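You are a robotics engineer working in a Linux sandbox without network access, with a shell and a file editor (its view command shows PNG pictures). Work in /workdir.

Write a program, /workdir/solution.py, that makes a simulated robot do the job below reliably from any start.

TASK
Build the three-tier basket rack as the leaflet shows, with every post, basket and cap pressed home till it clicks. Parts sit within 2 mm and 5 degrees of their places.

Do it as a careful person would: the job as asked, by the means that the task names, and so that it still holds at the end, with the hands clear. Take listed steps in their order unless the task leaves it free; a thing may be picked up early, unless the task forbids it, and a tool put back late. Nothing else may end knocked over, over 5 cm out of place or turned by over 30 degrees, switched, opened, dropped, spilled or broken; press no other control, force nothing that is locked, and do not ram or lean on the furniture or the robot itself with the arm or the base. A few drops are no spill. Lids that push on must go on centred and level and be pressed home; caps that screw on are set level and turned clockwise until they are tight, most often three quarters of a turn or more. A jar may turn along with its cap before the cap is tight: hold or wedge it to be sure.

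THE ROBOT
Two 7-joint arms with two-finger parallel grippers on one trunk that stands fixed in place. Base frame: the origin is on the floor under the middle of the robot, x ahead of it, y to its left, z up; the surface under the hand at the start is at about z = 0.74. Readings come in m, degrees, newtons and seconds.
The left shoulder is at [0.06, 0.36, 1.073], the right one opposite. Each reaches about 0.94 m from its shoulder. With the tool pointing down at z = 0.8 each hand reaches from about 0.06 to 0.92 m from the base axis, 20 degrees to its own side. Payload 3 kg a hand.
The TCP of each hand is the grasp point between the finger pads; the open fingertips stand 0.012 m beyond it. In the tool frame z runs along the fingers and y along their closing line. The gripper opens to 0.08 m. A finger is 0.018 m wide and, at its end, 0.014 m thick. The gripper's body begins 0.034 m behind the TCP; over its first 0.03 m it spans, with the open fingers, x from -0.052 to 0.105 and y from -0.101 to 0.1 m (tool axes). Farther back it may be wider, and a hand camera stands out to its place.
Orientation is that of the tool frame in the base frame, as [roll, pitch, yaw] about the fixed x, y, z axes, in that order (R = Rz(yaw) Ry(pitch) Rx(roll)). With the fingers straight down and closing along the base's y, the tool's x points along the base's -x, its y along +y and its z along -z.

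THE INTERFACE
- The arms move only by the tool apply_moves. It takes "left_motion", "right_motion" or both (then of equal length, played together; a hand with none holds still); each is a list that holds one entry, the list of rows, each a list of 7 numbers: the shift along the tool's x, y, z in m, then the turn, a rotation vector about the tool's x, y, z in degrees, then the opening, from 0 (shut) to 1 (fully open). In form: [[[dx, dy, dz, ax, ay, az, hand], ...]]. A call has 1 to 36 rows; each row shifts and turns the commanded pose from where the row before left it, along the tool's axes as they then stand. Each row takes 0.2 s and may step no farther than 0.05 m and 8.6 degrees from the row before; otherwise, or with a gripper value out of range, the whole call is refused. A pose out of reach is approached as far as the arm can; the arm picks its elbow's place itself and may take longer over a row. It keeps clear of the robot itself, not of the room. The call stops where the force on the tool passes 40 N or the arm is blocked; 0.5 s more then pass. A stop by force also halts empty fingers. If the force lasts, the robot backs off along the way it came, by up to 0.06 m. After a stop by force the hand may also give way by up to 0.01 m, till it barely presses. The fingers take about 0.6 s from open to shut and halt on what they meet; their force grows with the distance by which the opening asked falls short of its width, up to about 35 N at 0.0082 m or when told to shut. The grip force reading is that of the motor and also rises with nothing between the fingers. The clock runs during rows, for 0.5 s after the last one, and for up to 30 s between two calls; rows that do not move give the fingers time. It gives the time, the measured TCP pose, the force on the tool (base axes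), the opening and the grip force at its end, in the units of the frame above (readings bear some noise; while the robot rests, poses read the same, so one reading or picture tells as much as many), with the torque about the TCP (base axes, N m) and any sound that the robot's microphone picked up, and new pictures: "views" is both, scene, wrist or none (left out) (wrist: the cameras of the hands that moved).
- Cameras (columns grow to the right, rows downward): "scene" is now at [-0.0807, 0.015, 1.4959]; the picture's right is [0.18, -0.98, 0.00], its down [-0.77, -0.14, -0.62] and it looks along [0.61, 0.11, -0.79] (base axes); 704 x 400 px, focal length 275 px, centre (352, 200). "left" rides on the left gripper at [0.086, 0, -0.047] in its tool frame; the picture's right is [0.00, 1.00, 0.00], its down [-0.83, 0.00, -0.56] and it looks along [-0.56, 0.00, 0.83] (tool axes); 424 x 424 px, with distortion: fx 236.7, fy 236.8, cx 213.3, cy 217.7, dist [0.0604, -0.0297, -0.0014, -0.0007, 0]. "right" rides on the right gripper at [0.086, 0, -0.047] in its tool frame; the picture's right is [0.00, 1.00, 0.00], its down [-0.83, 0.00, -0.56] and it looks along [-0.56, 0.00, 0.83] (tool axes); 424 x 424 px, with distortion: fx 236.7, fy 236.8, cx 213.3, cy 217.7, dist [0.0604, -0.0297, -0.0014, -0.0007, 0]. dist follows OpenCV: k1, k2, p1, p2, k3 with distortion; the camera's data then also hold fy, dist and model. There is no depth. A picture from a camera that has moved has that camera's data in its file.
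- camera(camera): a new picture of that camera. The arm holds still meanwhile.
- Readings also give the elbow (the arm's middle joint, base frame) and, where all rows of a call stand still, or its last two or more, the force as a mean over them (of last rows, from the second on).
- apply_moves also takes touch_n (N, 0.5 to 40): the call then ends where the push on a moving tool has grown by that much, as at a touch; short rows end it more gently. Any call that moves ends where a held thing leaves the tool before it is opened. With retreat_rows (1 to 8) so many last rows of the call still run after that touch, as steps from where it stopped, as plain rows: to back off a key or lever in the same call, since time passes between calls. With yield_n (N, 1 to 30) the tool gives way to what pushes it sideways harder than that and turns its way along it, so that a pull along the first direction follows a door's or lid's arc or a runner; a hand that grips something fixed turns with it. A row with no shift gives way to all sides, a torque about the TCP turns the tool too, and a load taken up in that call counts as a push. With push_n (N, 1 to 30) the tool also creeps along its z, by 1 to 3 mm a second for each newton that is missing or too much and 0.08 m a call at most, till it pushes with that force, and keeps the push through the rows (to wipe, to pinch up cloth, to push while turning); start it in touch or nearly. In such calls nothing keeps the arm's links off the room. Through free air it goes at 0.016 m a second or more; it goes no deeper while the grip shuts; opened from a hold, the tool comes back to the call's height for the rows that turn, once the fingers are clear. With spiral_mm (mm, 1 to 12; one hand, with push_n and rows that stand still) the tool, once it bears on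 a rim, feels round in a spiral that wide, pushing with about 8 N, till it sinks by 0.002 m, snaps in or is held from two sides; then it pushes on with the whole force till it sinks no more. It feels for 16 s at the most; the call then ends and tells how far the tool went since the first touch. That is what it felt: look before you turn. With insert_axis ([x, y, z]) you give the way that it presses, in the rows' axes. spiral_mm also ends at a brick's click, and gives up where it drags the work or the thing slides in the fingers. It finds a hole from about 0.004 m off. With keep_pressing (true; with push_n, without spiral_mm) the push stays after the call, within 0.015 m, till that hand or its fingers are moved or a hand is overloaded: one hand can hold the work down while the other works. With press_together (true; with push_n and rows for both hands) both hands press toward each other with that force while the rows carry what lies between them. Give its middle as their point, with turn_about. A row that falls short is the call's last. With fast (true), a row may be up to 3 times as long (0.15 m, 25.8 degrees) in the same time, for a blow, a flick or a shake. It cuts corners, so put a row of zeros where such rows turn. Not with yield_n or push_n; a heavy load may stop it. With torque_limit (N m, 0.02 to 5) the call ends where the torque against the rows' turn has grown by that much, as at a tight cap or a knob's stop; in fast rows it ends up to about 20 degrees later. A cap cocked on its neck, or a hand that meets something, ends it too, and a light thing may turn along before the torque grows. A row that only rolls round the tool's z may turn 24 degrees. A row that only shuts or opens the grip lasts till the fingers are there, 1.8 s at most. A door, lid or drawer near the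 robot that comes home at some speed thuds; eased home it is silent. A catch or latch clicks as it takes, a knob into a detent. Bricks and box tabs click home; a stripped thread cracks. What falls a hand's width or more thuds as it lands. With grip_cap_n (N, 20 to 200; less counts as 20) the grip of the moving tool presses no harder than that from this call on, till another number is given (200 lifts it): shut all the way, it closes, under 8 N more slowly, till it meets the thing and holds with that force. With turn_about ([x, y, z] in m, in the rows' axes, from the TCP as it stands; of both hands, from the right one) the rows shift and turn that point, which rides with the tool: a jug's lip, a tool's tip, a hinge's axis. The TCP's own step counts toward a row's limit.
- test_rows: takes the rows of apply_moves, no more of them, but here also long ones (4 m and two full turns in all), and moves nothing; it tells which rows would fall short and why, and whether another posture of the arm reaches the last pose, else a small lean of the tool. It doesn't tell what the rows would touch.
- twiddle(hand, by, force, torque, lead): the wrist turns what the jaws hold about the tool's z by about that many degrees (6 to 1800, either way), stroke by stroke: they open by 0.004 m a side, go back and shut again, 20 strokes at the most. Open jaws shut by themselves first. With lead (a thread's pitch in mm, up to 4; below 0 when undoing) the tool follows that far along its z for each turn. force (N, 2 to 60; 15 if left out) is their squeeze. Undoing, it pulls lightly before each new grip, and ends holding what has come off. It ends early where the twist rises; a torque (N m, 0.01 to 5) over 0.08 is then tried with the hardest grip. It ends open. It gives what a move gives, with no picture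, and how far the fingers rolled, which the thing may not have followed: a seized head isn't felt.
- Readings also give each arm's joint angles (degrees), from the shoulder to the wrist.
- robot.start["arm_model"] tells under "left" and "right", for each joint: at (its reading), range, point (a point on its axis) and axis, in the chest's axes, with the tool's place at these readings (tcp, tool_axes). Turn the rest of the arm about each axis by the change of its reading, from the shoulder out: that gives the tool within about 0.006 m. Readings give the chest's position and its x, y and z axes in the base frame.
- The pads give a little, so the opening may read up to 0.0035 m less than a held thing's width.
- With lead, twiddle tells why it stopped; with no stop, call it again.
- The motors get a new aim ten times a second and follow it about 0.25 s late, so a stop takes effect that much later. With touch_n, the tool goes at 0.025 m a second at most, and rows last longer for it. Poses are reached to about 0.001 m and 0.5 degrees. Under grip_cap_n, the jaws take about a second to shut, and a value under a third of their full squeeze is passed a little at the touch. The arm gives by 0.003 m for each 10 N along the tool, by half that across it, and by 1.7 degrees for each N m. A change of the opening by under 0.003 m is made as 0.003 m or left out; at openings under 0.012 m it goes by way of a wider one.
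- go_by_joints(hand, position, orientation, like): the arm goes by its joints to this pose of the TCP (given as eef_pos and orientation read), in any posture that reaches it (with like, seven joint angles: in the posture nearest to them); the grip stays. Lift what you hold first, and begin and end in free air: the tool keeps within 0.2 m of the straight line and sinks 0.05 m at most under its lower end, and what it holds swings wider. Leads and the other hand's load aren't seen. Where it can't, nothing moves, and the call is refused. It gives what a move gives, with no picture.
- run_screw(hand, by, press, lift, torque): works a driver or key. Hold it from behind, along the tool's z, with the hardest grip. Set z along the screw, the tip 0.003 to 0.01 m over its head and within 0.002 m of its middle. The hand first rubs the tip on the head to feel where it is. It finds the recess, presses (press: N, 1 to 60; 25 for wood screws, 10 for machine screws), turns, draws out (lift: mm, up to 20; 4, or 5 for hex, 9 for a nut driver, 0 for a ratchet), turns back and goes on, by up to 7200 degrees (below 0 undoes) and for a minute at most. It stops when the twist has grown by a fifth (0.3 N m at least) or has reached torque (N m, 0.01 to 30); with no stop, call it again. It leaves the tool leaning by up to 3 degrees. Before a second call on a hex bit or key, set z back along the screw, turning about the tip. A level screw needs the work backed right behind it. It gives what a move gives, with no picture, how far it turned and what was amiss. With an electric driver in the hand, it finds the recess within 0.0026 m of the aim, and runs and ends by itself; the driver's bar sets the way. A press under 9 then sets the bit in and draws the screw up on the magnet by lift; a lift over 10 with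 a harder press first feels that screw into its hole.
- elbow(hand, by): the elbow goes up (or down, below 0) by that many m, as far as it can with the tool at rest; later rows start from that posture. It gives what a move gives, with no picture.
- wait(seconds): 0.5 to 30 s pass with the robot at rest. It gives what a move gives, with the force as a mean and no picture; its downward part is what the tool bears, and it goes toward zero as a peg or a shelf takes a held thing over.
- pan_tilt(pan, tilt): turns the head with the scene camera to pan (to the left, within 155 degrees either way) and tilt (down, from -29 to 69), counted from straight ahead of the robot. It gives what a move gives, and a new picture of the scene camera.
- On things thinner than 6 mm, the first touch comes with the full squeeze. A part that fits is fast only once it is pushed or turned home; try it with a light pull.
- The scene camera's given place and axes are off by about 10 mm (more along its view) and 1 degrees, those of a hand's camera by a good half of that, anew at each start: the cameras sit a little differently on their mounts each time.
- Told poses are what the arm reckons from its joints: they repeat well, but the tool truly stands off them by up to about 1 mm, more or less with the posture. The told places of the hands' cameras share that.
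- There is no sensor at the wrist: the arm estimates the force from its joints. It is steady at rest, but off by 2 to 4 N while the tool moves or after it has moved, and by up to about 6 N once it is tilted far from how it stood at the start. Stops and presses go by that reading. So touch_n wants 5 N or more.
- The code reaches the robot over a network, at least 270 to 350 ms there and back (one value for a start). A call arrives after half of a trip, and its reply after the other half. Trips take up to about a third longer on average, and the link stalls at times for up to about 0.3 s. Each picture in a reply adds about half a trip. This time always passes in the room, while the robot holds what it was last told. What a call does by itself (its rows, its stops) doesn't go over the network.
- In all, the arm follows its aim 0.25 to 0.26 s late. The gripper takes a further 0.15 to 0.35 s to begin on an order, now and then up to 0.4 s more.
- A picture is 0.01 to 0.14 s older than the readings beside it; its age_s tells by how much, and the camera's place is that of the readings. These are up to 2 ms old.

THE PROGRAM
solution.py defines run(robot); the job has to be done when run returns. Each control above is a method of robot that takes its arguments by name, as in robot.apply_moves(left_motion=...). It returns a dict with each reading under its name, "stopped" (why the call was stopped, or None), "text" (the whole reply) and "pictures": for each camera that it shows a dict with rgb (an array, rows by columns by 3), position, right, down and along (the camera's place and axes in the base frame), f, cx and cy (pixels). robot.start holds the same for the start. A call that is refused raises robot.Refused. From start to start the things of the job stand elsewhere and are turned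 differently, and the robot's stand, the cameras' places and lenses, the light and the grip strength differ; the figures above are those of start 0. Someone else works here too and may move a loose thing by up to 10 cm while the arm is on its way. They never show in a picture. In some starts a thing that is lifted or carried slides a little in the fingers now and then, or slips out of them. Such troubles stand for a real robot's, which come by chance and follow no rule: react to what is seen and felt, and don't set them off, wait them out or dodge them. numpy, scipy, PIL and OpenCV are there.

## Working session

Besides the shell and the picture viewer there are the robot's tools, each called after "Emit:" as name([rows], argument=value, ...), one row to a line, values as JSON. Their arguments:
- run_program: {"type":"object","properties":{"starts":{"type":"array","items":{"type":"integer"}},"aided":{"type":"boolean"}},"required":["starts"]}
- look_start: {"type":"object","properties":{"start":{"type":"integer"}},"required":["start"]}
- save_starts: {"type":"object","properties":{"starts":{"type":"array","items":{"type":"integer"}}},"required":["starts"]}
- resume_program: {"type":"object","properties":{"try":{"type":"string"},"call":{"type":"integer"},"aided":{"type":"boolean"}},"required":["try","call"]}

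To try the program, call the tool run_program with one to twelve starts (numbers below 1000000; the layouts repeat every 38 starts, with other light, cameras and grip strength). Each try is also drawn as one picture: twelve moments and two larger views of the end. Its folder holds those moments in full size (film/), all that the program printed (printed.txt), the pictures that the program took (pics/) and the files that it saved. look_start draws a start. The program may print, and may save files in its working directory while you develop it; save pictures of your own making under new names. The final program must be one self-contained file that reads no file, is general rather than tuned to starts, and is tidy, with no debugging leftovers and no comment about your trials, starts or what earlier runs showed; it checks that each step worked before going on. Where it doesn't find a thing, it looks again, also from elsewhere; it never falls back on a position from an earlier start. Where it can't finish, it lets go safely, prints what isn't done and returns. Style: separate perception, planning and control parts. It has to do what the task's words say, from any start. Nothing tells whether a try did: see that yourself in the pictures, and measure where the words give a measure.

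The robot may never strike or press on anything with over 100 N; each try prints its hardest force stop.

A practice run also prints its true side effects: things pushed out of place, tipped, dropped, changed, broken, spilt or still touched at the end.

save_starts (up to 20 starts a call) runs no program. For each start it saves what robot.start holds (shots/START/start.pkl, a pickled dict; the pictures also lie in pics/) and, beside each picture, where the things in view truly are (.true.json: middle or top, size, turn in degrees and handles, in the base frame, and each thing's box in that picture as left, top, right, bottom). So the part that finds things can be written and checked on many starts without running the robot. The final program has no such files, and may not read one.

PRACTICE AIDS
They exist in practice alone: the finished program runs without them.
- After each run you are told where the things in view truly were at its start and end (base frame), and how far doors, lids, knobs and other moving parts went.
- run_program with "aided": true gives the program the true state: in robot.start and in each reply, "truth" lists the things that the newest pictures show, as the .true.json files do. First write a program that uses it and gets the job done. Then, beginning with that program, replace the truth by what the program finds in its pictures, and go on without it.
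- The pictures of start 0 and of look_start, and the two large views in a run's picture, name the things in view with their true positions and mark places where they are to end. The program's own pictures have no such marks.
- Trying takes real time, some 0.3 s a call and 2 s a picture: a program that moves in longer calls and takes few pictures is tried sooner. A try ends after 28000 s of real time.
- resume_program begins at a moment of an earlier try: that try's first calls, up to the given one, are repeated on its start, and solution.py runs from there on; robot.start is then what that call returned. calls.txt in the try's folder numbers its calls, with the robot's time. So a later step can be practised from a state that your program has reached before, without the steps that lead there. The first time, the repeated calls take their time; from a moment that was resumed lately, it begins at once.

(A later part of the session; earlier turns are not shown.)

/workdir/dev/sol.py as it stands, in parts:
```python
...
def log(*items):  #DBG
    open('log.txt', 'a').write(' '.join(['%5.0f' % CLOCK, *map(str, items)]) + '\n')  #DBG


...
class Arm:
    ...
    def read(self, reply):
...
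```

```bash
cd /workdir/dev; sed -n 85,410p src/22_plans.py
```

```text
            + abs(tool_angles(tool)[2]) / 4
        grasps.append(Grasp(pads_on(world, tool, transform(part.pose, 0.017 * UP), 0.036),
                            0.036, WIDTHS['cap'], 'set down', cost))
    for skew in np.arange(-75, 91, 15) if tilt < 162 else ():
        grasps += [Grasp(pads_on(world, tool, transform(part.pose, 0.014 * UP), 0.04), 0.04, CAP_ANYHOW, 'set down',
                         14 + min(abs(skew), 90 - abs(skew)) / 15)
                   for tool, _, _ in turned_tools(part, (0, 20, -15), turn=skew)]
    for tool, yaw, _ in turned_tools(part, (0, 180 - tilt) if tilt < 165 else (0,)) if tilt > 110 else ():
        if tool[:3, 2] @ axis > 0.96:
            tool = shifted(tool, part.pose[:3, 3]) @ frame((0, 0, -STEM_GRIP))
            grasps.append(Grasp(tool, 0.030, WIDTHS['stem'], 'hand over', abs(yaw) / 180))
    return grasps


def divider_grasps(world, part):
    """By the tab; if it lies, by its long edges near one end, with the fingertips on the ground."""
    if tilt_of(part.pose) < 50:
        pose = part.pose if tilt_of(part.pose) > 5 else level_frame(part.pose[:3, 3], yaw_of(part.pose))
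        tools = [pose @ tool_pose(DIVIDER_GRIP * UP, yaw) for yaw in (0, 180)]
        return [Grasp(tool, 0.022, WIDTHS['divider'], 'fit',
                      abs(wrap(tool_angles(tool)[0] + 60 * np.sign(tool[1, 3]))) / 180) for tool in tools]
    face_up = part.pose @ frame(DIVIDER_SHOULDER / 2 * UP, (-np.sign(part.pose[2, 1]) * np.pi / 2, 0, 0))
    grasps = []
    for yaw, lean, along, leeway in itertools.product((0, 180), (0, 10, 20), (0.04, 0.032), (0.014, 0.006)):
        tool = face_up @ level_frame((0, 0, 0), yaw) @ tool_pose((along, 0, 0), 0, lean) @ frame(-FINGERTIP * UP)
        opening = DIVIDER_SHOULDER + leeway
        lift = max(0.0, 0.001 - height_over_ground(world, tool, hand_boxes(opening)[:2]))
        if lift < 0.006:
            cost = 600 * max(0.0, lift - 0.002) + lean / 3 + (along < 0.04) + 2 * (leeway < 0.01)
            grasps.append(Grasp(shifted(tool, lift * UP), opening, DIVIDER_SHOULDER, 'hand over', cost,
                                least_room=0.002, overshoot=lift + 0.0035))
    return grasps


def basket_grasps(world, part):
    """Near the middle of a long side: deep over its sloping wall or, in a cramped place, by its rim."""
    grasps = []
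    farthest = 0.017 if part.kind == 'yellow' else 0.022            # short of the ribs for the dividers
    for wall, yaw, along in itertools.product((1, -1), (0, 180), farthest * np.array([0, 0.55, -0.55, 1, -1])):
        for lean in (0, 10, -10, 20, -20):
            by_rim = tool_pose((along, wall * RIM_MIDDLE, RIM_GRIP + abs(lean) * 5e-5), yaw, lean)
            by_wall = frame((along, wall * WALL_MIDDLE[0], WALL_MIDDLE[1]), (-wall * np.radians(WALL_SLOPE), 0, 0)) \
                @ tool_pose((0, 0, 0), yaw, lean)
            cost = abs(lean) / 12 + abs(along) * 30
            grasps += [Grasp(part.pose @ by_wall, 0.036, WIDTHS['rim'], 'fit', cost),
                       Grasp(part.pose @ by_rim, 0.032, WIDTHS['rim'], 'fit', cost + 3)]
    return grasps


def rate_grasps(world, part, arms, without=(), wanted=lambda grasp: True):
    """The possible grasps of a part by these arms, the best first; far worse ones are left out."""
    choices = {'post': post_grasps, 'cap': cap_grasps, 'divider': divider_grasps}.get(part.kind, basket_grasps)
    points, own, rated = world.obstacles([part, *without]), part.points(), []
    points = points[np.abs(points - part.middle).max(1) < 0.45]
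    near = points[np.abs(points - part.middle).max(1) < 0.16]
    for grasp in sorted(filter(wanted, choices(world, part)), key=lambda grasp: grasp.cost):
        if len(rated) > 100:
            break
        boxes, deepest = hand_boxes(grasp.opening), grasp.tool @ frame(grasp.overshoot / 2 * UP)
        if box_distance(boxes, deepest, near, 0.005) > grasp.least_room \
                and box_distance(boxes[4:], grasp.tool, own) > 0.005:
            failures = world.failures_near(grasp.tool, 0.012, 15)
            costs = [(pose_cost(world, arm, grasp.tool, grasp.opening, points, grasp.least_room), arm) for arm in arms]
            hold = inverse(part.pose) @ grasp.tool
            rated += [replace(grasp, cost=grasp.cost + cost + 4 * failures, arm=arm, hold=hold)
                      for cost, arm in costs if np.isfinite(cost)]
    return sorted(rated, key=lambda grasp: grasp.cost)


def basket_placing(arm, held, target):
    """The tool pose that puts a held basket on the target, either way round, and its cost."""
    tools = [target @ level_frame((0, 0, 0), turn) @ inverse(held) for turn in (0, 180)]
    reach, tool = max(((min(reach_margin(arm, tool), reach_margin(arm, shifted(tool, 0.05 * UP))), tool)
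                       for tool in tools), key=first)
    return tool, 2 * (1 - ramp(reach, 0, 0.06)) if reach > 0 else np.inf


def peeking_pose(home, load):
    """Above a basket's home and to the side, so that the camera also sees the floor below."""
    aside = unit(home[:3, :3] @ (load.pose[:3, 3] * [0, 1, 0])) * [1, 1, 0]
    return shifted(home, PEEK_HEIGHT * UP + PEEK_SHIFT * aside)


def peeking_cost(world, arm, home, load):
    """How badly a basket hangs beside the rack: over the table's edge, out of reach or against something."""
    tool = peeking_pose(home, load)
    return (3 * (1 - ramp(transform(tool, load.middle)[0] - world.front_edge, 0.04, 0.11))
            + 100 * max(0.0, -reach_margin(arm, tool)) + 8 * (clearance(arm, tool, 0.02, world.scenery, load) < 0.005))


def plan_basket_grasp(world, part, without=()):
    """The best grasp from which the basket can also be put on the rack, or None."""
    def total_cost(grasp):
        load = Part(part.kind, inverse(grasp.tool) @ part.pose)
        home, cost = basket_placing(grasp.arm, load.pose, world.next_tier())
        return grasp.cost + cost + (peeking_cost(world, grasp.arm, home, load) if world.tiers else 0)

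    cost, grasp = min(((total_cost(grasp), grasp) for grasp in rate_grasps(world, part, SIDES, without)),
                      key=first, default=(np.inf, None))
    return grasp if np.isfinite(cost) else None


def socket_reach(pose):
    """Each arm's reach margin over each socket of the finished rack, if it stands at this pose."""
    return np.array([[reach_margin(arm, tool_pose(socket + 0.28 * UP)) for arm in SIDES]
                     for socket in transform(pose, SOCKETS)])


def well_placed(world, rack, margin=0.0):
    """Whether the rack can be finished at this pose."""
    base = at_height(rack, world.table + FOOT_HEIGHT)
    return min(socket_reach(base).max(1).min(), base[0, 3] - 0.335, 0.12 - abs(base[1, 3] - world.middle[1])) > margin


def plan_rack_place(world):
    """A place between the boards, well back from the table's edge, where the arms reach the rack and have room."""
    middle = world.middle
    tall = np.vstack([part.points() for part in world.parts('post') + world.parts('divider')] + [world.scenery])
    baskets = np.vstack([part.points() for part in world.parts('pink') + world.parts('yellow')] + [world.scenery])
    caps = np.array([part.middle for part in world.parts('cap')]).reshape(-1, 3)
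    hemmed_in = np.array([not rate_grasps(world, cap, SIDES) for cap in world.parts('cap')])
    choices = []
    for x, y in itertools.product(np.arange(max(0.35, world.front_edge + 0.105), 0.78, 0.015),
                                  middle[1] + np.arange(-0.04, 0.041, 0.01)):
        pose = level_frame((x, y, world.table + FOOT_HEIGHT), 90)
        reach = socket_reach(pose)
        to_caps, to_baskets = footprint_distance(pose, caps), footprint_distance(pose, baskets).min(initial=1.0)
        cost = (40 * np.maximum(0.03 - reach.max(1), 0).sum() + 600 * max(0.0, 0.015 - reach.max(1).min())
                + 0.3 * (reach < 0).sum()
                + 100 * max(0.0, world.board_depth(transform(pose, BASKET_CORNERS)).max() + 0.015)
                + 40 * max(0.0, 0.09 - footprint_distance(pose, tall).min(initial=1.0))
                + 100 * max(0.0, 0.03 - to_baskets) + 100 * (to_baskets < 0.012)
                + 0.7 * (to_caps < CAP_ROOM).sum() + 200 * np.maximum(0.06 - to_caps, 0) @ hemmed_in
                + 5 * abs(y - middle[1]) + abs(x - 0.5) + 20 * max(0.0, 0.42 - x)
                + 40 * max(0.0, world.front_edge + 0.24 - x))
        choices.append((cost, pose))
    log('site cost', min(choice[0] for choice in choices))  #DBG
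    return min(choices, key=first)[1]


def shift_cost(world, basket, shift):
    awkward = world.in_rack(basket) * (40 * abs(shift[1]) + 4 * (not well_placed(world, shifted(basket.pose, shift))))
    return SHIFT_COST + 20 * np.linalg.norm(shift) + awkward


def free_shifts(world, basket):
    """Level shifts, the best first, that take a basket or the rack past everything to a clear place."""
    others = world.with_shift(basket, FAR_AWAY).obstacles()
    others = others[footprint_distance(basket.pose, others) < 0.35]
    tall = others[others[:, 2] > world.table + SHIFT_HEIGHT - 0.005]
    leeway = min(0.008, footprint_distance(basket.pose, tall).min(initial=1.0) - 0.001)

    def is_free(shift):
        pose = shifted(basket.pose, shift)
        floor = transform(pose, block((*-FLOOR_HALF, 0), (*FLOOR_HALF, 0), 0.04))
        depth = world.board_depth(floor)
        return (footprint_distance(pose, others).min(initial=1.0) > 0.012
                and floor[:, 0].min() > world.front_edge + 0.02
                and ((depth > -0.02) | (map_values(world.bare, floor) > 0.5)).all()
                and not (world.in_rack(basket) and world.board_depth(transform(pose, BASKET_CORNERS)).max() > -0.008)
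                and all(footprint_distance(shifted(basket.pose, u * shift), tall).min(initial=1.0) > leeway
                        for u in (0.2, 0.4, 0.6, 0.8)))

    return sorted(filter(is_free, plane_grid((-0.2, -0.2), (0.2, 0.2), 0.02).reshape(-1, 3)),
                  key=lambda shift: shift_cost(world, basket, shift))


def plan_shift(world, basket, shifts):
    """The grasp for the first of these shifts of a basket or the rack that an arm can do, or None."""
    grasps = rate_grasps(world, basket, SIDES) if shifts else []
    around = world.with_shift(basket, FAR_AWAY).obstacles()
    for shift in shifts[:30]:
        after = world.with_shift(basket, shift)
        points = after.obstacles([basket])
        for grasp in grasps[:20]:
            if np.isfinite(pose_cost(after, grasp.arm, shifted(grasp.tool, shift), grasp.opening, points)) \
                    and all(clearance(grasp.arm, shifted(grasp.tool, u * shift + SHIFT_HEIGHT * UP), grasp.opening,
                                      around) > 0.003 for u in (0.25, 0.5, 0.75)):
                return replace(grasp, shift=shift)
    return None


def plan_room(world, part):
    """A basket or the rack, and a shift of it that is worth it to get at a part; or None."""
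    cost_to_beat = min((grasp.cost for grasp in rate_grasps(world, part, SIDES)), default=np.inf)
    near = [basket for basket in world.baskets() if basket.kind != part.kind and not lies_in(basket, part)
            and footprint_distance(basket.pose, part.points()).min() < 0.12 and cost_to_beat > SHIFT_COST + 2]
    shifts, bulks = ({basket: make(world, basket) for basket in near} for make in (free_shifts, World.bulk))

    def helpful(basket, wanted):
        return list(itertools.islice((shift for shift in shifts[basket] if clearance(
            wanted.arm, wanted.tool, wanted.opening, bulks[basket] + shift) > 0.012), 6))

    choices = []
    for blockers in [*itertools.combinations(near, 1), *itertools.combinations(near, 2)]:
        cleared = functools.reduce(lambda before, basket: before.with_shift(basket, FAR_AWAY), blockers, world)
        for wanted in rate_grasps(cleared, part, SIDES)[::8]:
            moves = [(basket, helpful(basket, wanted)) for basket in blockers]
            if all(options and np.linalg.norm(options[0]) > 0.01 for _, options in moves):
                effort = sum(shift_cost(world, basket, options[0]) for basket, options in moves)
                choices.append((wanted.cost + effort, moves))
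    for cost, moves in sorted(choices, key=first):
        plans = [cost < cost_to_beat and plan_shift(world, *move) for move in moves]
        if all(plans):
            return moves[0][0], plans[0].shift
    return None


def plan_drag(world, part):
    """An arm, its tool pose on top of a part, and a shift to where that is easier to grasp; or None.

    That is for a lying divider, and for a post or cap that cannot be grasped at all.
    """
    flat = part.kind == 'divider'
    body, points = part.points(), world.obstacles([part])
    points = points[np.abs(points - part.middle).max(1) < 0.45]
    kerbs = points[np.abs(points[:, 2] - body[:, 2].min() - 0.012) < 0.01]
    half_size = np.ptp(POINTS[part.kind], axis=0) / 2 + [0, flat, 0]
    top = part.middle + (FINGERTIP + (not flat) * half_size[0]) * UP

    def room(shift):
        local = transform(inverse(shifted(part.pose, shift)), kerbs) - MIDDLES[part.kind]
        return np.minimum((np.abs(local) - half_size).max(1), 0.01)

    def is_free(shift):
        way = np.outer((0.25, 0.5, 0.75, 1), shift)
        over_ground = body[:, 2] - world.ground(body + way[:, None])
        return all((room(step) > room(np.zeros(3)) - 0.001).all() for step in way) \
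            and -0.003 < over_ground.min() and over_ground.max() < 0.03 \
            and (part.middle + shift)[0] > world.front_edge + 0.015

    def cost_after(shift):
        grasps = rate_grasps(world, Part(part.kind, shifted(part.pose, shift)), SIDES, [part])
        failures = sum(np.linalg.norm(tool[:3, 3] - part.middle - shift) < 0.05 for tool in world.failed)
        overhang = ramp(world.front_edge - (body + shift)[:, 0].min(), -0.015, 0.015) * shift.any()
        return grasps[0].cost + 2 * failures + 10 * np.linalg.norm(shift) + 6 * overhang if grasps else np.inf

    def strain(arm, tool, shift):
        return (sum(pose_cost(world, arm, shifted(tool, u * shift), 0.0, points, 0.001) for u in (0, 0.5, 1))
                + abs(tool_angles(tool)[0]) / 180 + 200 * np.linalg.norm(tool[:3, 3] - top))

    cost_to_beat = cost_after(np.zeros(3)) - 2.5
    if cost_to_beat < (0 if flat else np.inf):
        return None
    reach, step = (0.12, 0.012) if flat else (0.04, 0.02)
    shifts = filter(is_free, plane_grid((-reach, -reach), (reach, reach), step).reshape(-1, 3))
    for cost, shift in sorted(((cost_after(shift), shift) for shift in shifts), key=first)[:20]:
        tools = [tool_pose(top + ahead * shift, yaw) for yaw in np.arange(-180, 180, 30) for ahead in (0, 0.12)]
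        least, arm, tool = min(((strain(arm, tool, shift), arm, tool) for arm in SIDES for tool in tools), key=first)
        if cost < cost_to_beat and np.isfinite(least):
            return arm, tool, shift
    return None


def plan_rack_return(world):
    """A shift that brings a badly placed rack to where it can be finished, or None."""
    if not world.tiers or well_placed(world, world.rack):
        return None
    top = world.baskets()[-1]
    shifts = [shift for shift in free_shifts(world, top) if well_placed(world, shifted(world.rack, shift), 0.015)]
    grasp = plan_shift(world, top, shifts)
    return grasp and (top, grasp.shift)


def plan_fitting(world, arm, kind, held, place):
    """The tool pose at which a held part is home, with the camera over the basket: (cost, pose)."""
    seat = world.seat(kind, place)
    inward = -20 * np.sign(seat[1, 3] - world.rack[1, 3])
    choices = []
    for turn in (0, 180) if kind == 'divider' else np.arange(0, 360, 10):
        tool = seat @ level_frame((0, 0, 0), turn) @ inverse(held)
        reach = min(reach_margin(arm, tool), reach_margin(arm, shifted(tool, 0.04 * UP)))
        cost = abs(wrap(tool_angles(tool)[0] - inward)) / 90 + 1 - ramp(reach, 0, 0.03)
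        choices.append((cost if reach > 0 else np.inf, tool))
    return min(choices, key=first)


def best_place(world, arm, kind, held):
    """The open socket or slot that this arm should fill next, and its cost: own side first."""
    choices = [(np.inf, None)]
    for place in world.open_places(kind):
        x, y = world.seat(kind, place)[:2, 3] - world.rack[:2, 3]
        cost = plan_fitting(world, arm, kind, held, place)[0]
        own_side = y * SIDES[arm] > 0
        choices.append((0.1 * cost - x if own_side else cost + 5 + x, place))
    return min(choices, key=first)


def facing_view(divider):
    """An arm, and its tool pose for a look at the face of a standing divider."""
    arm = max(SIDES, key=lambda arm: SIDES[arm] * divider.middle[1])
    return arm, tool_pose(divider.pose[:3, 3] + 0.125 * UP, wrap(yaw_of(divider.pose) + 90, 180))


def plan_inspection(world, spot):
    """An arm and two tool poses from which it sees a spot unhidden, or None."""
    target = spot + MIDDLES['cap']
    points = world.obstacles()
    points = points[np.abs(points - target).max(1) < 0.45]
    screens = cKDTree(points[points[:, 2] > spot[2] + 0.027])
    least_height = 0.11 if 'post' in world.missing() else 0.09
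    stands = [(0.02, least_height), (0.02, 0.13), (-0.04, 0.13), (0.07, 0.13), (0.12, 0.13), (0.05, 0.2), (0.05, 0.27)]
    choices = []
    for arm, yaw, (ahead, above) in itertools.product(SIDES, np.arange(-180, 180, 20), stands):
        tool = tool_pose(target, yaw) @ frame((ahead, 0, -above))
        cost = pose_cost(world, arm, tool, 0.06, points, least_room=0.01)
        if np.isfinite(cost):
            sight_line = target + np.outer(np.linspace(-0.12, 1, 30), transform(tool, CAMERA_PLACE) - target)
            hidden = 1 - ramp(screens.query(sight_line)[0].min(), 0.005, 0.025)
            floor_behind = sight_line[0, 0] - 0.02 < world.front_edge
            failures = world.failures_near(tool, 0.03, 30)
            choices.append((cost + 4 * hidden + 2 * floor_behind + 2 * failures + 8 * above + abs(yaw) / 300
                            + 10 * abs(ahead - 0.02), arm, yaw, tool))
    pairs = [(one[0] + other[0], one[1], [one[3], other[3]]) for one, other in itertools.combinations(choices, 2)
             if one[1] == other[1] and 55 < abs(wrap(one[2] - other[2])) < 125]
    return min(pairs, key=first)[1:] if pairs else None


def hiding_places(world):
    """Spots that pictures from high above show badly: in the baskets, and under their rims."""
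    nooks = [(0, 0, 0), (0, 0.07, 0), (0, -0.07, 0), (0.112, 0, 0), (-0.112, 0, 0)]
    return [point for basket in world.baskets()[::-1] for point in world.on_ground(transform(basket.pose, nooks))]


def free_ground(world, kind):
    """A map of the distance to the nearest spot that is not flat and bare, or is too near the edge or the rack."""
```

```bash
cd /workdir/dev; cat data.py | head -80; grep -n "PEEK_HEIGHT =\|PEEK_HEIGHT," src/*.py | head -3; python3 digest.py 047 2>/dev/null | grep -A25 "start305" | cut -c1-200 | head -50
```

```text
import sys,pickle,json,glob,os,time
sys.path.insert(0,'/workdir/dev')
from sol import *
from PIL import Image
np.set_printoptions(precision=4,suppress=True,linewidth=170)
class FakeArm:
    def __init__(s,name): s.name=name; s.mount=np.zeros(6); s.side=SIDES[name]; s.load=None; s.gains=None
CT=frame((.086,0,-.047),Rotation.from_matrix(np.column_stack([[0,1,0],[-0.8261,0,-0.5635],[-0.5635,0,0.8261]])).as_rotvec())
def picview(f,arm,gap=.08):
    d=json.load(open(f[:-4]+'.json')); d['rgb']=np.array(Image.open(f).convert('RGB'))
    told=frame(d['position'],Rotation.from_matrix(np.column_stack([d['right'],d['down'],d['along']])).as_rotvec())
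    arm.pose=told@inverse(CT); arm.gap=gap; v=View(d,arm); v.file=f; return v
def truth(s): return json.load(open(f'/workdir/shots/{s%38}/pics/000_scene.true.json'))['things']
STARTS=[6,11,23,4,7,13,16,22,28,31,34]
def load(s,calibrated=True):
    arms={n:FakeArm(n) for n in SIDES}; out=[]
    if calibrated and os.path.exists(f'/tmp/mount{s}.pkl'):
        m=pickle.load(open(f'/tmp/mount{s}.pkl','rb'))
        for n in arms: arms[n].mount=m[n]
    d=glob.glob(f'/workdir/runs/01[78]_start{s}')[0]
    files=sorted(f for f in glob.glob(d+'/pics/*.png') if 'scene' not in f)
    if os.path.exists(d+'/views.pkl'): tags=[x[0] for x in pickle.load(open(d+'/views.pkl','rb'))]
    else: tags=[l.split()[2] for l in open(d+'/printed.txt') if l.startswith('SHOT')]
    for f,t in zip(files,['start']*2+tags):
        v=picview(f,arms['left' if 'left' in f else 'right']); v.tag=t; out.append(v)
    return arms,out
def true_basket(s,c):
    t=[t for t in truth(s) if t['name'].endswith(c+' basket')][0]
    return level_frame((*t['centre'][:2],.751),t['yaw']),t['tilt']
def show(ims,path='/tmp/m1.png',cols=4):
    ims=[np.clip(i,0,255).astype(np.uint8) for i in ims]; ims=[np.dstack([i]*3) if i.ndim==2 else i for i in ims]
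    h=max(i.shape[0] for i in ims); w=max(i.shape[1] for i in ims)
    ims=[np.pad(i,((0,h-i.shape[0]),(0,w-i.shape[1]),(0,0))) for i in ims]
    while len(ims)%cols: ims.append(np.zeros_like(ims[0]))
    Image.fromarray(np.vstack([np.hstack(ims[i:i+cols]) for i in range(0,len(ims),cols)])).save(path)
def unplain(x):
    if isinstance(x,list): return [unplain(i) for i in x]
    if isinstance(x,tuple) and len(x)==2 and isinstance(x[0],str) and x[0] in('World','Part'): return {'World':World,'Part':Part}[x[0]](**{k:unplain(v) for k,v in x[1].items() if k!='site'})
    return x
@functools.lru_cache(None)
def run_gains(run,name):
    if 'white_balance' not in globals(): return None
    for f in sorted(glob.glob(f'/workdir/runs/{run}/pics/*_{name}.png'),key=lambda f:int(os.path.basename(f).split('_')[0])):
        g=white_balance(np.array(Image.open(f).convert('RGB'),np.float32))
        if g is not None: return g
class Event:
    def __init__(s,run,files,clock,tag,views,data):
        s.run,s.files,s.clock,s.tag,s.raw=run,files,clock,tag,views; s.__dict__.update({k:unplain(v) for k,v in data.items()})
    @property
    def views(s):
        out=[]
        for n,name,mount,tool,gap in s.raw:
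            a=FakeArm(name); a.mount=mount; a.pose=tool; a.gap=gap; a.load=s.tag=='load' or None; f=s.files[n]; a.gains=run_gains(s.run,name)
            d=json.load(open(f[:-4]+'.json')); d['rgb']=np.array(Image.open(f).convert('RGB')); v=View(d,a); v.file=f; out.append(v)
        return out
def events(run,tag=None):
    d='/workdir/runs/'+run; files=sorted((f for f in glob.glob(d+'/pics/*.png') if 'scene' not in f),key=lambda f:(int(os.path.basename(f).split('_')[0]),f)); f=open(d+'/events.pkl','rb'); out=[]
    while True:
        try: e=pickle.load(f)
        except EOFError: return out
        if tag in(None,e[1]): out.append(Event(run,files,*e))
def overlay(v,kind,pose,scale=2,crop=None,colour=(255,0,0)):
    im=cv2.resize(np.clip(v.rgb,0,255).astype(np.uint8),None,fx=scale,fy=scale,interpolation=cv2.INTER_CUBIC)
    if pose is not None:
        pts=np.vstack([HOLES,SOCKETS]) if kind in COLOURS else outline(v,kind,pose)[0]
        for p in v.project(transform(pose,pts)) if len(pts) else []: cv2.circle(im,tuple(np.round((p+.5)*scale-.5).astype(int)),1 if kind in COLOURS or scale>2 else 0,colour,-1)
        if crop:
            c=np.clip(np.round(v.project(transform(pose,MIDDLES.get(kind,np.zeros(3))))).astype(int),crop,424-crop); im=im[(c[1]-crop)*scale:(c[1]+crop)*scale,(c[0]-crop)*scale:(c[0]+crop)*scale]
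    return im
def ring_overlay(im,v,rack,scale):
    for s in SOCKETS:
        for p in v.project(transform(rack,rings([(.0078,0)],24)+s)): cv2.circle(im,tuple(np.round((p+.5)*scale-.5).astype(int)),0 if scale<4 else 1,(0,255,0),-1)
    return im
def top_down(w,part=None,tools=(),extra=(),centre=None,half=.26,px=400,title=''):
    c=(part.middle if centre is None else np.asarray(centre))[:2]; im=np.full((px,px,3),235,np.uint8); k=px/2/half
    P=lambda p:(int(px/2-(p[1]-c[1])*k),int(px/2-(p[0]-c[0])*k))
    cv2.line(im,P((w.front_edge,-2)),P((w.front_edge,2)),(0,0,0),1)
    for b in w.boards: cv2.fillConvexPoly(im,cv2.convexHull(np.array([P(p) for p in transform(b,np.pad(box(BOARD_LOW,BOARD_HIGH),((0,0),(0,1))))])),(220,190,140))
    pts=w.obstacles([part]); 
    for p in pts[np.argsort(pts[:,2])]: h=np.clip((p[2]-w.table)/.16,0,1); cv2.circle(im,P(p),2,(int(120*(1-h)),int(200*(1-h)),int(120+135*h)),-1)
src/20_reach.py:9:PEEK_HEIGHT = 0.05              # at this height over its home a basket's floor clears the posts
047_start305 
 437 DROPpost [0.577 0.134 0.986] g:lf SNAP 
 739 DROPcap [0.642 0.311 0.859] g:lf 
 852 DROPcap [0.714 0.102 1.008] - g:lf aside g:lf aside g:lf aside
047_start308 
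 407 DROPpost [0.364 0.22 0.941] post@423,316,758 g:lf SNAP 
 757 REAL post@422,317,761 post@413,99,751 g:rf SNAP
047_start310 
 641 DROPcap [0.619 0.073 1.023] cap@432,224,760 g:rf 
 750 DROPcap [ 0.506 -0.415 0.857] cap@491,-571,750 cap@431,224,761 g:ls aside g:lf SNAP 
 1207 DROPdivider [0.524 0.174 0.95 ] divider@489,213,752 g:rf g:lh divider@488,213,752 g:lh divider@488,213,752 g:lh divider@487,212,752 g:lh divider@487,213,752 g:lh divider@487,213,752 g:lh divider
047_start314 
 610 DROPcap [ 0.594 -0.281 0.934] g:lf SNAP 
 794 DROPcap [ 0.475 -0.198 0.903] g:rf SNAP
047_start316 
 415 REAL g:rf SNAP 
 800 REAL g:rf aside g:rf aside g:rf SNAP 
 1230 DROPcap [ 0.701 -0.041 1.009] - - g:rf 
 1432 DROPcap [ 0.54 -0.208 0.904] cap@489,-213,758 cap@624,-50,978 g:rs aside g:rf SNAP 
 1852 DROPdivider [0.492 0.283 0.98 ] divider@456,309,753 g:rf g:lh divider@456,310,751 g:lh divider@456,310,752 g:lh divider@456,310,751 g:lh divider@456,310,751 g:lh divider@454,309,753 g:lh divider
047_start319 
 171 DROPcap [ 0.603 -0.159 0.889] g:rf aside g:rf g:lf SNAP 
 856 DROPcap [ 0.612 -0.392 0.829] cap@580,-482,748 g:lf SNAP 
 1221 DROPdivider [ 0.594 -0.164 1.04 ] divider@513,-214,757 g:rh HO HO
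047_start324 
 187 DROPcap [ 0.689 -0.464 0.785] - - g:ls aside g:rf g:lf SNAP 
```

```bash
cd /workdir/dev; cat src/13_survey.py
```

```text
# ======================================================================================
# Perception: the whole table
# ======================================================================================

MAP_LOW, MAP_HIGH, MAP_STEP = np.array([0.15, -0.78]), np.array([1.11, 0.84]), 0.003
FARTHEST_PART = 0.95                                    # no hand gets at a part beyond this x


def agreement(views, images, z, masks=None):
    """A map, at height z, of what the views' images agree on, and of how well it is seen."""
    grid = plane_grid(MAP_LOW, MAP_HIGH, MAP_STEP, z)
    values, weights = [], []
    for view, image, mask in zip(views, images, masks or [view.clear for view in views]):
        pixels = view.project(grid)
        steepness = unit(view.position - grid)[..., 2]
        weights.append((sample_pixels(mask, pixels) > 0.99) * ramp(steepness, 0.45, 0.85))
        values.append(sample_pixels(image, pixels))
    values, weights = np.array(values), np.array(weights)
    total = weights.sum(0) + 1e-6
    mean = (values * weights).sum(0) / total
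    spread = np.sqrt(((values - mean) ** 2 * weights).sum(0) / total)
    return (mean - 0.5 * spread).astype(np.float32), total.astype(np.float32)


def map_point(cell, z):
    return np.r_[MAP_LOW + np.asarray(cell) * MAP_STEP, z]


def map_values(image, points):
    cells = (np.asarray(points)[..., :2] - MAP_LOW) / MAP_STEP
    return sample_pixels(image.astype(np.float32), cells[..., ::-1])


def moved(image, shift):
    """A map moved by a shift in metres."""
    matrix = np.array([[1, 0, shift[1] / MAP_STEP], [0, 1, shift[0] / MAP_STEP]])
    return cv2.warpAffine(image.astype(np.float32), matrix, image.shape[::-1])


def narrow_features(view, image):
    """What is left of a grey mask without broad areas and without the fringe of blue things."""
    cold = cv2.dilate((blur(view.warmth, 0.8) < -0.11).astype(np.uint8), np.ones((5, 5)))
    broad = cv2.morphologyEx(np.maximum(blur(view.grey, 1.0), cold), cv2.MORPH_OPEN,
                             cv2.getStructuringElement(cv2.MORPH_ELLIPSE, (27, 27)))
    return blur(np.maximum(image - cv2.dilate(broad, np.ones((3, 3))), 0) * (1 - cold), 1.2)


def find_lines(score, length, threshold):
    """Straight bars of a map that stand out from what is beside them: (score, cell, yaw)."""
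    yaws, responses = np.arange(0, 180, 4), []
    ridge = blur(score, 0.7) - blur(score, 6)
    for yaw in np.radians(yaws):
        along = np.array([moved(ridge, (step * np.cos(yaw), step * np.sin(yaw)))
                          for step in np.linspace(-length / 2, length / 2, 9)])
        responses.append(along.mean(0) - 0.5 * along.std(0))
    best, turn = np.max(responses, 0), np.argmax(responses, 0)
    return [(best[tuple(cell)], cell, yaws[turn[tuple(cell)]])
            for cell in peaks(best, int(length / MAP_STEP), threshold)]


def pale_patches(view, z):
    """A mask of what is pale and about as broad as a small part, if it lies at the height z."""
    def opened(image, width):
        radius = int(np.clip(0.42 * width * view.focal[0] / (view.position[2] - z), 1, 50))
        disc = cv2.getStructuringElement(cv2.MORPH_ELLIPSE, (2 * radius + 1,) * 2)
        return cv2.morphologyEx(image, cv2.MORPH_OPEN, disc)

    pale = opened(blur(view.pale, 0.6), 0.009)
    return pale - opened(pale, 0.075)


def convex_cover(mask, least_cells=400):
    """The convex hull of a mask's sizeable patches."""
    labels, _ = ndimage.label(ndimage.binary_opening(mask, np.ones((3, 3))))
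    cells = np.argwhere((labels > 0) & (np.bincount(labels.ravel())[labels] > least_cells))
    cover = np.zeros(mask.shape, np.uint8)
    if len(cells):
        cv2.fillConvexPoly(cover, cv2.convexHull(cells[:, ::-1].astype(np.int32)), 1)
    return cover > 0


def masks_without(views, parts):
    bodies = [body for part in parts for body in part.bodies()]
    return [view.clear * (1 - cv2.dilate(view.silhouette(*bodies), np.ones((5, 5)))) for view in views]


def within_bounds(world, point):
    """Whether a point lies where parts are looked for."""
    nearest_scenery = np.linalg.norm(world.scenery[:, :2] - point[:2], axis=1).min(initial=1.0)
    farthest = FARTHEST_PART if map_values(world.bare, [point])[0] > 0.5 else world.back_edge
    return nearest_scenery > 0.03 and world.front_edge < point[0] < farthest and abs(point[1] - world.middle[1]) < 0.65


def find_spots(views, world):
    """Where pale things lie that are not known parts, the surest first; then those on a basket's ends."""
    known = [part for part in world.loose + world.rack_parts() if part.kind not in COLOURS]
    masks, patches = masks_without(views, known), [pale_patches(view, world.table) for view in views]

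    def spots_on(grid, allowed):
        middles = grid + 0.012 * UP
        seen = np.array([(view.sample(mask, middles) > 0.99) & (unit(view.position - middles)[..., 2] > 0.55)
                         for view, mask in zip(views, masks)])
        votes = -np.sort(-(seen * [view.sample(image, middles) for view, image in zip(views, patches)]), axis=0)
        better_half = np.maximum((seen.sum(0) + 1) // 2, 2)
        score = blur(np.take_along_axis(votes.cumsum(0), better_half[None] - 1, 0)[0] / better_half * allowed, 1.0)
        log('   spots', [round(float(score[tuple(c)]), 2) for c in peaks(score, 11, 0.3) if within_bounds(world, grid[tuple(c)])])  #DBG
        return [spot for spot in grid[tuple(peaks(score, 11, 0.42).T)] if within_bounds(world, spot)]

    lower, upper = (world.on_ground(plane_grid(MAP_LOW, MAP_HIGH, MAP_STEP, world.table + z)) for z in (0, 0.3))
    return spots_on(lower, True) + spots_on(upper, upper[..., 2] > lower[..., 2] + 0.02)


class Survey:
    """What pictures from high above show on the table."""

    def __init__(self, views, table):
        self.views, self.table = views, table
        self.masks = [view.clear for view in views]
        self.wood, _ = agreement(views, [view.wood for view in views], table)
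        self.on_table = blur((self.wood > 0.4).astype(np.float32), 0.015 / MAP_STEP) > 0.3
        self.grey = [narrow_features(view, view.grey) for view in views]
        self.pale = [narrow_features(view, view.pale) for view in views]

    def layer(self, images, z):
        score, seen = agreement(self.views, images, z, self.masks)
        return score * ramp(seen, 0.3, 1.5) * self.on_table

    def set_aside(self, parts):
        """Leaves known parts out of the searches that follow."""
        self.masks = masks_without(self.views, parts)

    def post_map(self):
        base = self.table + BOARD_HEIGHT
        layers = [self.layer(self.grey, base + height) for height in (0.025, 0.045, 0.065, 0.084)]
        above = self.layer(self.grey, base + 0.125)
        return (np.mean(layers, 0) + np.min(layers, 0)) / 2 - 0.5 * np.maximum(above, 0)

    def boards(self):
        """The two boards, each known by its row of posts and the divider in front of it."""
        posts = blur(self.post_map(), 1.0)
        plates = blur(self.layer(self.grey, self.table + BOARD_HEIGHT + 0.03), 1.0)
        marks = [(posts, point) for point in BOARD_POSTS] + \
                [(plates * 0.3, (0, y, 0)) for y in np.linspace(-0.045, 0.045, 5)]
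        yaws = np.arange(-30, 31, 1.5)
        scores = np.array([sum(moved(image, -transform(level_frame((0, 0, 0), yaw), point))
                               for image, point in marks) for yaw in yaws])
        return [level_frame(map_point(cell, self.table + BOARD_HEIGHT), yaws[scores[:, cell[0], cell[1]].argmax()])
                for cell in peaks(scores.max(0), int(0.6 / MAP_STEP), 1.2)[:2]]

    def standing_posts(self, holders):
        """The posts in their holders and, on better evidence, those that stand elsewhere."""
        found = [map_point(cell, self.table + BOARD_HEIGHT) for cell in peaks(self.post_map(), 17, 0.25)]
        places = [(point, 0.33) for point in holders] + \
                 [(point, 0.46) for point in found if np.linalg.norm(holders - point, axis=1).min() > 0.02]
        fits = [(*best_shift(self.views, 'post', frame(point), 0.006, 0.002, 0.025), enough)
                for point, enough in places]
        log('   posts', [round(float(fit[0]), 2) for fit in fits])  #DBG
        return [pose for quality, pose, enough in fits if quality > enough]

    def standing_dividers(self):
        score = self.layer(self.pale, self.table + BOARD_HEIGHT + DIVIDER_SHOULDER - 0.005)
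        return [level_frame(map_point(cell, self.table), yaw) for _, cell, yaw in find_lines(score, 0.1, 0.1)]

    def front_edge(self, y):
        """The x at which the table begins, around this y."""
        column = int((y - MAP_LOW[1]) / MAP_STEP)
        woody = np.median(self.wood[:, max(column - 50, 0):column + 50], axis=1) > 0.6
        return MAP_LOW[0] + MAP_STEP * np.argmax(ndimage.binary_opening(woody, np.ones(8)))

    def scenery(self, nearest_x, baskets):
        """Points on the sides of the big things at the back: the white leaflet and the blue tub."""
        masks = masks_without(self.views, baskets)
        at_the_back = plane_grid(MAP_LOW, MAP_HIGH, MAP_STEP)[..., 0] > nearest_x
        white, _ = agreement(self.views, [view.pale for view in self.views], self.table, masks)
        leaflet = ndimage.binary_opening(blur(white, 2) > 0.5, np.ones((9, 9)))
        blue = [view.coloured('blue').astype(np.float32) for view in self.views]
        foot, rim = (convex_cover((agreement(self.views, blue, z, masks)[0] > 0.4) & at_the_back)
                     for z in (self.table, self.table + TUB_HEIGHT))
        tub = rim & ndimage.binary_dilation(foot, iterations=5)
        return np.vstack([self.sides(leaflet & at_the_back, LEAFLET_HEIGHT), self.sides(tub, TUB_HEIGHT)])

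    def sides(self, region, height):
        border = np.argwhere(region & ~ndimage.binary_erosion(region)) * MAP_STEP + MAP_LOW
        border = border[np.unique(np.round(border / 0.012), axis=0, return_index=True)[1]]
        return np.vstack([np.column_stack([border, np.full(len(border), z)])
                          for z in self.table + np.arange(height, 0, -0.025)])


def rough_basket(views, colour, table):
    found = [item for view in views for item in basket_outlines(view, colour, table + FOOT_HEIGHT)]
    return max(found, key=first)[1] if found else None


def read_table(views, world):
    """Renews all that the world knows about the things beside the rack."""
    if world.tiers:
        top = rough_basket(views, COLOURS[world.tiers - 1], world.floor_height() - FOOT_HEIGHT)
        if top is not None and not is_near(turned_like(top, world.rack), world.rack, 0.018, 6):
            world.rack = turned_like(top, world.rack)
    survey = Survey(views, world.table)
    survey.set_aside(world.rack_parts())
    baskets = [Part(colour, rough_basket(views, colour, world.table)) for colour in COLOURS[world.tiers:]]
    world.loose = [basket for basket in baskets if basket.pose is not None]
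    if not world.boards:
        world.boards = survey.boards()
        if len(world.boards) < 2:
            world.boards = []
            return
        world.front_edge = survey.front_edge(world.middle[1])
        world.scenery = survey.scenery(world.middle[0] + 0.19, world.loose)
        grid = plane_grid(MAP_LOW, MAP_HIGH, MAP_STEP, world.table)
        world.bare = np.any([survey.wood > 0.5] + [footprint_distance(basket.pose, grid) < 0.04
                                                   for basket in world.loose], 0)

    def standing(kind, poses):
        parts = [Part(kind, at_height(pose, world.ground(pose[:3, 3]))) for pose in poses]
        doubted = np.array([part.middle for part in world.doubted if part.kind == kind]).reshape(-1, 3)
        return [part for part in parts if within_bounds(world, part.middle)
                and np.linalg.norm(doubted - part.middle, axis=1).min(initial=1.0) > 0.015
                ][:world.left_to_do().count(kind)]

    in_holders = [pose for pose in survey.standing_dividers()
                  if any(np.linalg.norm(pose[:2, 3] - board[:2, 3]) < 0.025 and abs(pose[:3, 0] @ board[:3, 1]) > 0.95
                         for board in world.boards)]
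    world.loose += standing('post', survey.standing_posts(world.holders)) + standing('divider', in_holders)
    world.spots = find_spots(views, world)


def refine_baskets(world, views, spot):
    """Makes the poses of the loose baskets near a spot exact, as far as the views show them."""
    for basket, view in itertools.product(world.loose, views):
        if basket.kind in COLOURS and not basket.inspected and footprint_distance(basket.pose, spot) < 0.1:
            sighting = sight_basket(view, basket.kind, basket.pose)
            if sighting and is_near(sighting.pose, basket.pose, 0.025, 10):
                log('   refined', basket.kind, fmt(basket.pose), fmt(sighting.pose))  #DBG
                basket.pose, basket.inspected = sighting.pose, True


def paleness(views, part):
    """How pale the pictures are where a part would be; the boards' dark holders are not pale at all."""
    masks = [view.silhouette(*part.bodies()) * view.clear for view in views]
    return sum((view.pale * mask).sum() for view, mask in zip(views, masks)) / (np.sum(masks) + 1)


def sight_spot(world, views, spot):
    """The part that views from close by show at a spot, or None."""
    fits = [(*(fit_cap(views, spot, world.surfaces_at) if kind == 'cap' else
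               fit_fallen(views, kind, spot, world.surfaces_at(spot, 0.02))), kind) for kind in world.missing()]
    quality, pose, kind = max(fits, key=first)
    part = Part(kind, pose, inspected=True)
    convincing = quality > (0.72 if kind == 'cap' else 0.95) and paleness(views, part) > 0.1
    return part if convincing and not world.known_at(part.middle) else None


def sight_loose(part, view):
    """The exact pose of a loose part from a view close to it, or None."""
    if part.kind in COLOURS:
        close = view.tool[2, 3] < part.pose[2, 3] + 0.06
        sighting = search_basket(view, part.kind, part.pose, faith=CLOSE_FAITH * close)
        return sighting and sighting.pose
    if part.kind == 'post' and tilt_of(part.pose) < 2.5:
        return sight_post([view], part.pose)
    if part.kind == 'divider' and tilt_of(part.pose) < 15:
        return follow_divider(view, part.pose) if part.inspected else sight_divider([view], part.pose)
    return follow(view, part.kind, part.pose)


def sight_rack(world, view, faith=8):
    """The pose of the rack's top basket as the view shows it, or None."""
    guess = at_height(world.rack, world.floor_height())
    sighting = search_basket(view, COLOURS[world.tiers - 1], guess, True, faith)
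    highest = 0.01 + SPIGOTS['post'] * world.unpressed
    return sighting.pose if sighting and -0.01 < sighting.pose[2, 3] - guess[2, 3] < highest else None


def at_known_height(view, pose, z):
    """A pose that was seen in the view, moved along the view's axis, where it is least sure."""
    along = view.camera[:3, 2]
    return shifted(pose, along * (z - pose[2, 3]) / along[2])


def sight_load(view, load):
    """The pose of a held part in the tool frame, or None. A basket may have sagged, and a cap be the other way up."""
    if load.kind in COLOURS:
        for sag, swing in itertools.product((0, 12, 24, -10), (0, 15, -15)):
            guess = view.tool @ frame(rotvec=np.radians([sag * np.sign(load.pose[1, 3]), swing, 0])) @ load.pose
            sighting = sight_basket(view, load.kind, guess, faith=CLOSE_FAITH)
            if sighting:
                return inverse(view.tool) @ sighting.pose
        return None
    pose, share = fit_held(view, load.kind, load.pose)
    if load.kind == 'cap' and tilt_of(load.pose) > 160 and share < 0.6:
        other_pose, other_share = fit_held(view, 'cap', end_for_end('cap', load.pose))
        if other_share > max(0.68, share + 0.15):
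            return other_pose
    return pose if share > 0.4 else None
```

```bash
cd /workdir/dev; awk '$1>=840 && $1<=1330' ../runs/047_start305/log.txt | cut -c1-170 | grep -v "   off\|rack (\|heard\|elbow" | head -70
```

```text
  845    grip cap 0.0203 [1.3, -0.7, 1.2]
  846 fit cap left
  852    slide 1.0
  852    held 0.94 (-0.7 0.0 23.5 | 180.0 1.1 180.0) -> (-1.1 0.6 23.5 | 180.0 1.1 180.0)
  852 INJECT cap [0.714 0.102 1.008]
  858    STOP injected drop (713.6 102.1 1008.4 | 179.9 -1.1 160.5) 0.0
  858 TROUBLE the cap slipped out of the fingers
  897    posts [0.05, 0.04, 0.14, 0.17, 0.14, 0.07, 0.05, 0.06, 0.27, 0.21, 0.07, 0.17]
  897    spots [0.98, 0.97, 0.63, 0.32, 0.31, 0.3]
  897    spots [0.3]
  897 survey {'post': 0, 'cap': 0, 'divider': 2, 'blue': 0, 'pink': 0, 'yellow': 0} table 0.7402 edge 0.348
  913    cap fits [(1.42, 1, 0.7491), (1.11, 1, 0.7486), (1.98, 1, 0.7492), (1.31, 179, 0.7741), (1.5, 64, 0.7566), (1.28, 67, 0.7566), (1.37, 64, 0.7564), (1.53, 64, 0.7
  913    spot [0.618 0.396 0.749] ('cap', '(613.5 391.7 749.2 | -0.3 -0.5 0.0)')
  930    cap fits [(1.32, 1, 0.7412), (1.16, 1, 0.741), (1.81, 1, 0.7411), (1.09, 179, 0.7654), (1.42, 66, 0.7484), (1.33, 65, 0.7477), (1.23, 64, 0.7479), (1.39, 67, 0.7
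  930    spot [ 0.471 -0.123  0.74 ] ('cap', '(470.5 -125.2 741.1 | -0.2 -0.5 0.0)')
  942    cap fits [(0.43, 0, 0.74), (0.17, 0, 0.74), (0.7, 0, 0.7401), (0.37, 180, 0.7642), (0.6, 135, 0.7607), (0.56, 69, 0.7476), (0.52, 69, 0.7476), (0.54, 91, 0.7521)
  942    spot [ 0.819 -0.114  0.74 ] None
  950    cap fits [(0.43, 0, 0.7401), (0.17, 0, 0.7401), (0.77, 0, 0.7401), (0.47, 180, 0.7643), (0.63, 135, 0.7607), (0.58, 69, 0.7477), (0.59, 69, 0.7477), (0.6, 90, 0.
  950    spot [ 0.819 -0.114  0.74 ] ('cap', '(829.9 -119.1 740.1 | 0.0 -0.1 -0.0)')
  950 stock {'post': 0, 'cap': 3, 'divider': 2, 'blue': 0, 'pink': 0, 'yellow': 0}
  950 pick cap (613.5 391.7 749.2 | -0.3 -0.5 0.0)
  950    grasp left fit -0.06 [0. 0. 0.] 0.23
  961    follow [(0.92, array([-0.0001,  0.    , -0.    ])), (0.6, array([-0.0006, -0.    ,  0.0001])), (0.87, array([-0.0002, -0.    , -0.    ]))]
  961    locate cap (613.5 391.7 749.2 | -0.3 -0.5 0.0) -> (613.4 391.7 749.2 | -0.1 -0.7 0.0)
  968    grip cap 0.0203 [1.5, -0.3, -0.7]
  969 fit cap left
  975    slide 0.0
  975    held 0.93 (0.1 0.0 23.4 | 180.0 0.7 180.0) -> (-0.9 0.1 23.4 | -180.0 0.8 -180.0)
  978 TROUBLE the left arm fell short of its goal
  980 fit cap left
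  981    slide 0.0
  981    held 0.97 (-0.9 0.1 23.4 | -180.0 0.8 -180.0) -> (-0.9 0.0 23.4 | 180.0 0.7 180.0)
  984 TROUBLE the left arm fell short of its goal
  986    slide -0.0
  986    held 1.0 (-0.9 0.0 23.4 | 180.0 0.7 180.0) -> (-0.4 0.2 23.4 | -180.0 0.6 -180.0)
  986 put aside left (660.0 315.0 749.2 | 0.0 0.0 -60.0) [-60.   1.  -0.]
  997    down at (-0.9 0.7 0.4 | -0.0 -0.2 0.3)
 1037    posts [0.04, 0.05, 0.13, 0.18, 0.2, 0.11, 0.06, 0.05, 0.17, 0.19, 0.1]
 1037    spots [0.99, 0.98, 0.63, 0.32]
 1037    spots [0.4]
 1037 survey {'post': 0, 'cap': 0, 'divider': 2, 'blue': 0, 'pink': 0, 'yellow': 0} table 0.7402 edge 0.348
 1049    cap fits [(1.38, 1, 0.7412), (1.17, 1, 0.741), (1.86, 1, 0.7411), (1.22, 180, 0.7654), (1.48, 65, 0.7484), (1.33, 64, 0.7478), (1.22, 63, 0.7476), (1.3, 65, 0.74
 1049    spot [ 0.471 -0.126  0.74 ] ('cap', '(470.6 -125.3 741.1 | -0.5 -0.6 0.0)')
 1062    cap fits [(1.43, 1, 0.7494), (1.13, 1, 0.7488), (1.99, 0, 0.7493), (1.32, 179, 0.774), (1.48, 65, 0.7571), (1.32, 66, 0.7565), (1.28, 66, 0.7566), (1.48, 65, 0.7
 1062    spot [0.663 0.318 0.749] ('cap', '(660.3 314.2 749.3 | -0.4 -0.3 0.0)')
 1076    cap fits [(0.52, 0, 0.74), (0.21, 0, 0.74), (0.77, 0, 0.7403), (0.47, 180, 0.7643), (0.66, 135, 0.7608), (0.6, 69, 0.7476), (0.49, 69, 0.7477), (0.58, 90, 0.752)
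 1076    spot [ 0.819 -0.114  0.74 ] ('cap', '(829.2 -119.9 740.3 | 0.1 -0.1 -0.0)')
 1076 stock {'post': 0, 'cap': 3, 'divider': 2, 'blue': 0, 'pink': 0, 'yellow': 0}
 1076 pick cap (660.3 314.2 749.3 | -0.4 -0.3 0.0)
 1076    grasp left fit -0.06 [0. 0. 0.] 0.183
 1087    follow [(0.94, array([-0.,  0., -0.])), (0.6, array([-0.0009, -0.0002,  0.    ])), (0.81, array([-0.0002, -0.0001, -0.    ]))]
 1087    locate cap (660.3 314.2 749.3 | -0.4 -0.3 0.0) -> (660.3 314.2 749.3 | -0.1 -0.6 0.0)
 1094    grip cap 0.0203 [0.4, -0.4, 0.4]
 1095 fit cap left
 1101    slide -0.0
 1101    held 0.98 (-0.2 0.0 23.0 | 180.0 0.6 180.0) -> (-0.4 0.2 23.0 | 180.0 0.5 180.0)
 1103 TROUBLE the left arm fell short of its goal
 1106 fit cap left
 1107    slide 0.0
 1107    held 0.92 (-0.4 0.2 23.0 | 180.0 0.5 180.0) -> (-0.4 0.2 23.0 | 179.9 0.5 180.0)
 1110 TROUBLE the left arm fell short of its goal
 1112    slide 0.0
 1112    held 0.98 (-0.4 0.2 23.0 | 179.9 0.5 180.0) -> (-0.7 -0.1 23.0 | 179.9 0.5 180.0)
 1112 put aside left (660.0 315.0 749.2 | -0.1 0.0 -60.0) [-60.   1.  -0.]
 1123    down at (0.2 0.7 0.3 | -0.0 -0.0 0.2)
 1163    posts [0.06, 0.06, 0.09, 0.07, 0.11, 0.09, 0.09, 0.1, 0.29, 0.25, 0.21, 0.06]
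 1163    spots [0.99, 0.98, 0.61, 0.59, 0.37, 0.34, 0.33, 0.32]
 1163    spots []
 1163 survey {'post': 0, 'cap': 0, 'divider': 2, 'blue': 0, 'pink': 0, 'yellow': 0} table 0.7402 edge 0.348
 1177    cap fits [(1.38, 1, 0.7492), (1.14, 0, 0.7485), (1.96, 1, 0.749), (1.36, 179, 0.7741), (1.48, 64, 0.7565), (1.23, 67, 0.7564), (1.34, 66, 0.7564), (1.43, 65, 0.7
```

```bash
cd /workdir/dev; cat > /tmp/q.py <<'EOF'
import glob,re,ast,collections
out=[]
for f in sorted(glob.glob('/workdir/runs/04[1-7]_*/log.txt')):
    L=open(f).read().split('\n'); q=None
    for i,l in enumerate(L):
        if 'cap fits' in l: q=max(x[0] for x in ast.literal_eval(l.split('cap fits')[1].strip()))
        m=re.search(r"spot \[.*\] \('cap', '\((\S+) (\S+) (\S+) \| (\S+) (\S+)",l)
        if m: out.append((q,f.split('/')[3],l.split()[0],m.groups()))
print(len(out), collections.Counter(min(round(o[0],1),1.6) for o in out))
for o in sorted(out):
    if o[0]<1.12: print(o)
EOF
python3 /tmp/q.py | cut -c1-150
```

```text
629 Counter({1.6: 574, 1.4: 25, 1.5: 12, 1.2: 7, 1.3: 6, 0.8: 2, 1.1: 1, 0.7: 1, 0.9: 1})
(0.72, '047_start305', '1205', ('829.1', '-119.9', '740.2', '0.0', '-0.1'))
(0.77, '047_start305', '1076', ('829.2', '-119.9', '740.3', '0.1', '-0.1'))
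(0.77, '047_start305', '950', ('829.9', '-119.1', '740.1', '0.0', '-0.1'))
(0.91, '047_start316', '1516', ('488.7', '-212.9', '758.2', '-3.8', '-72.9'))
```

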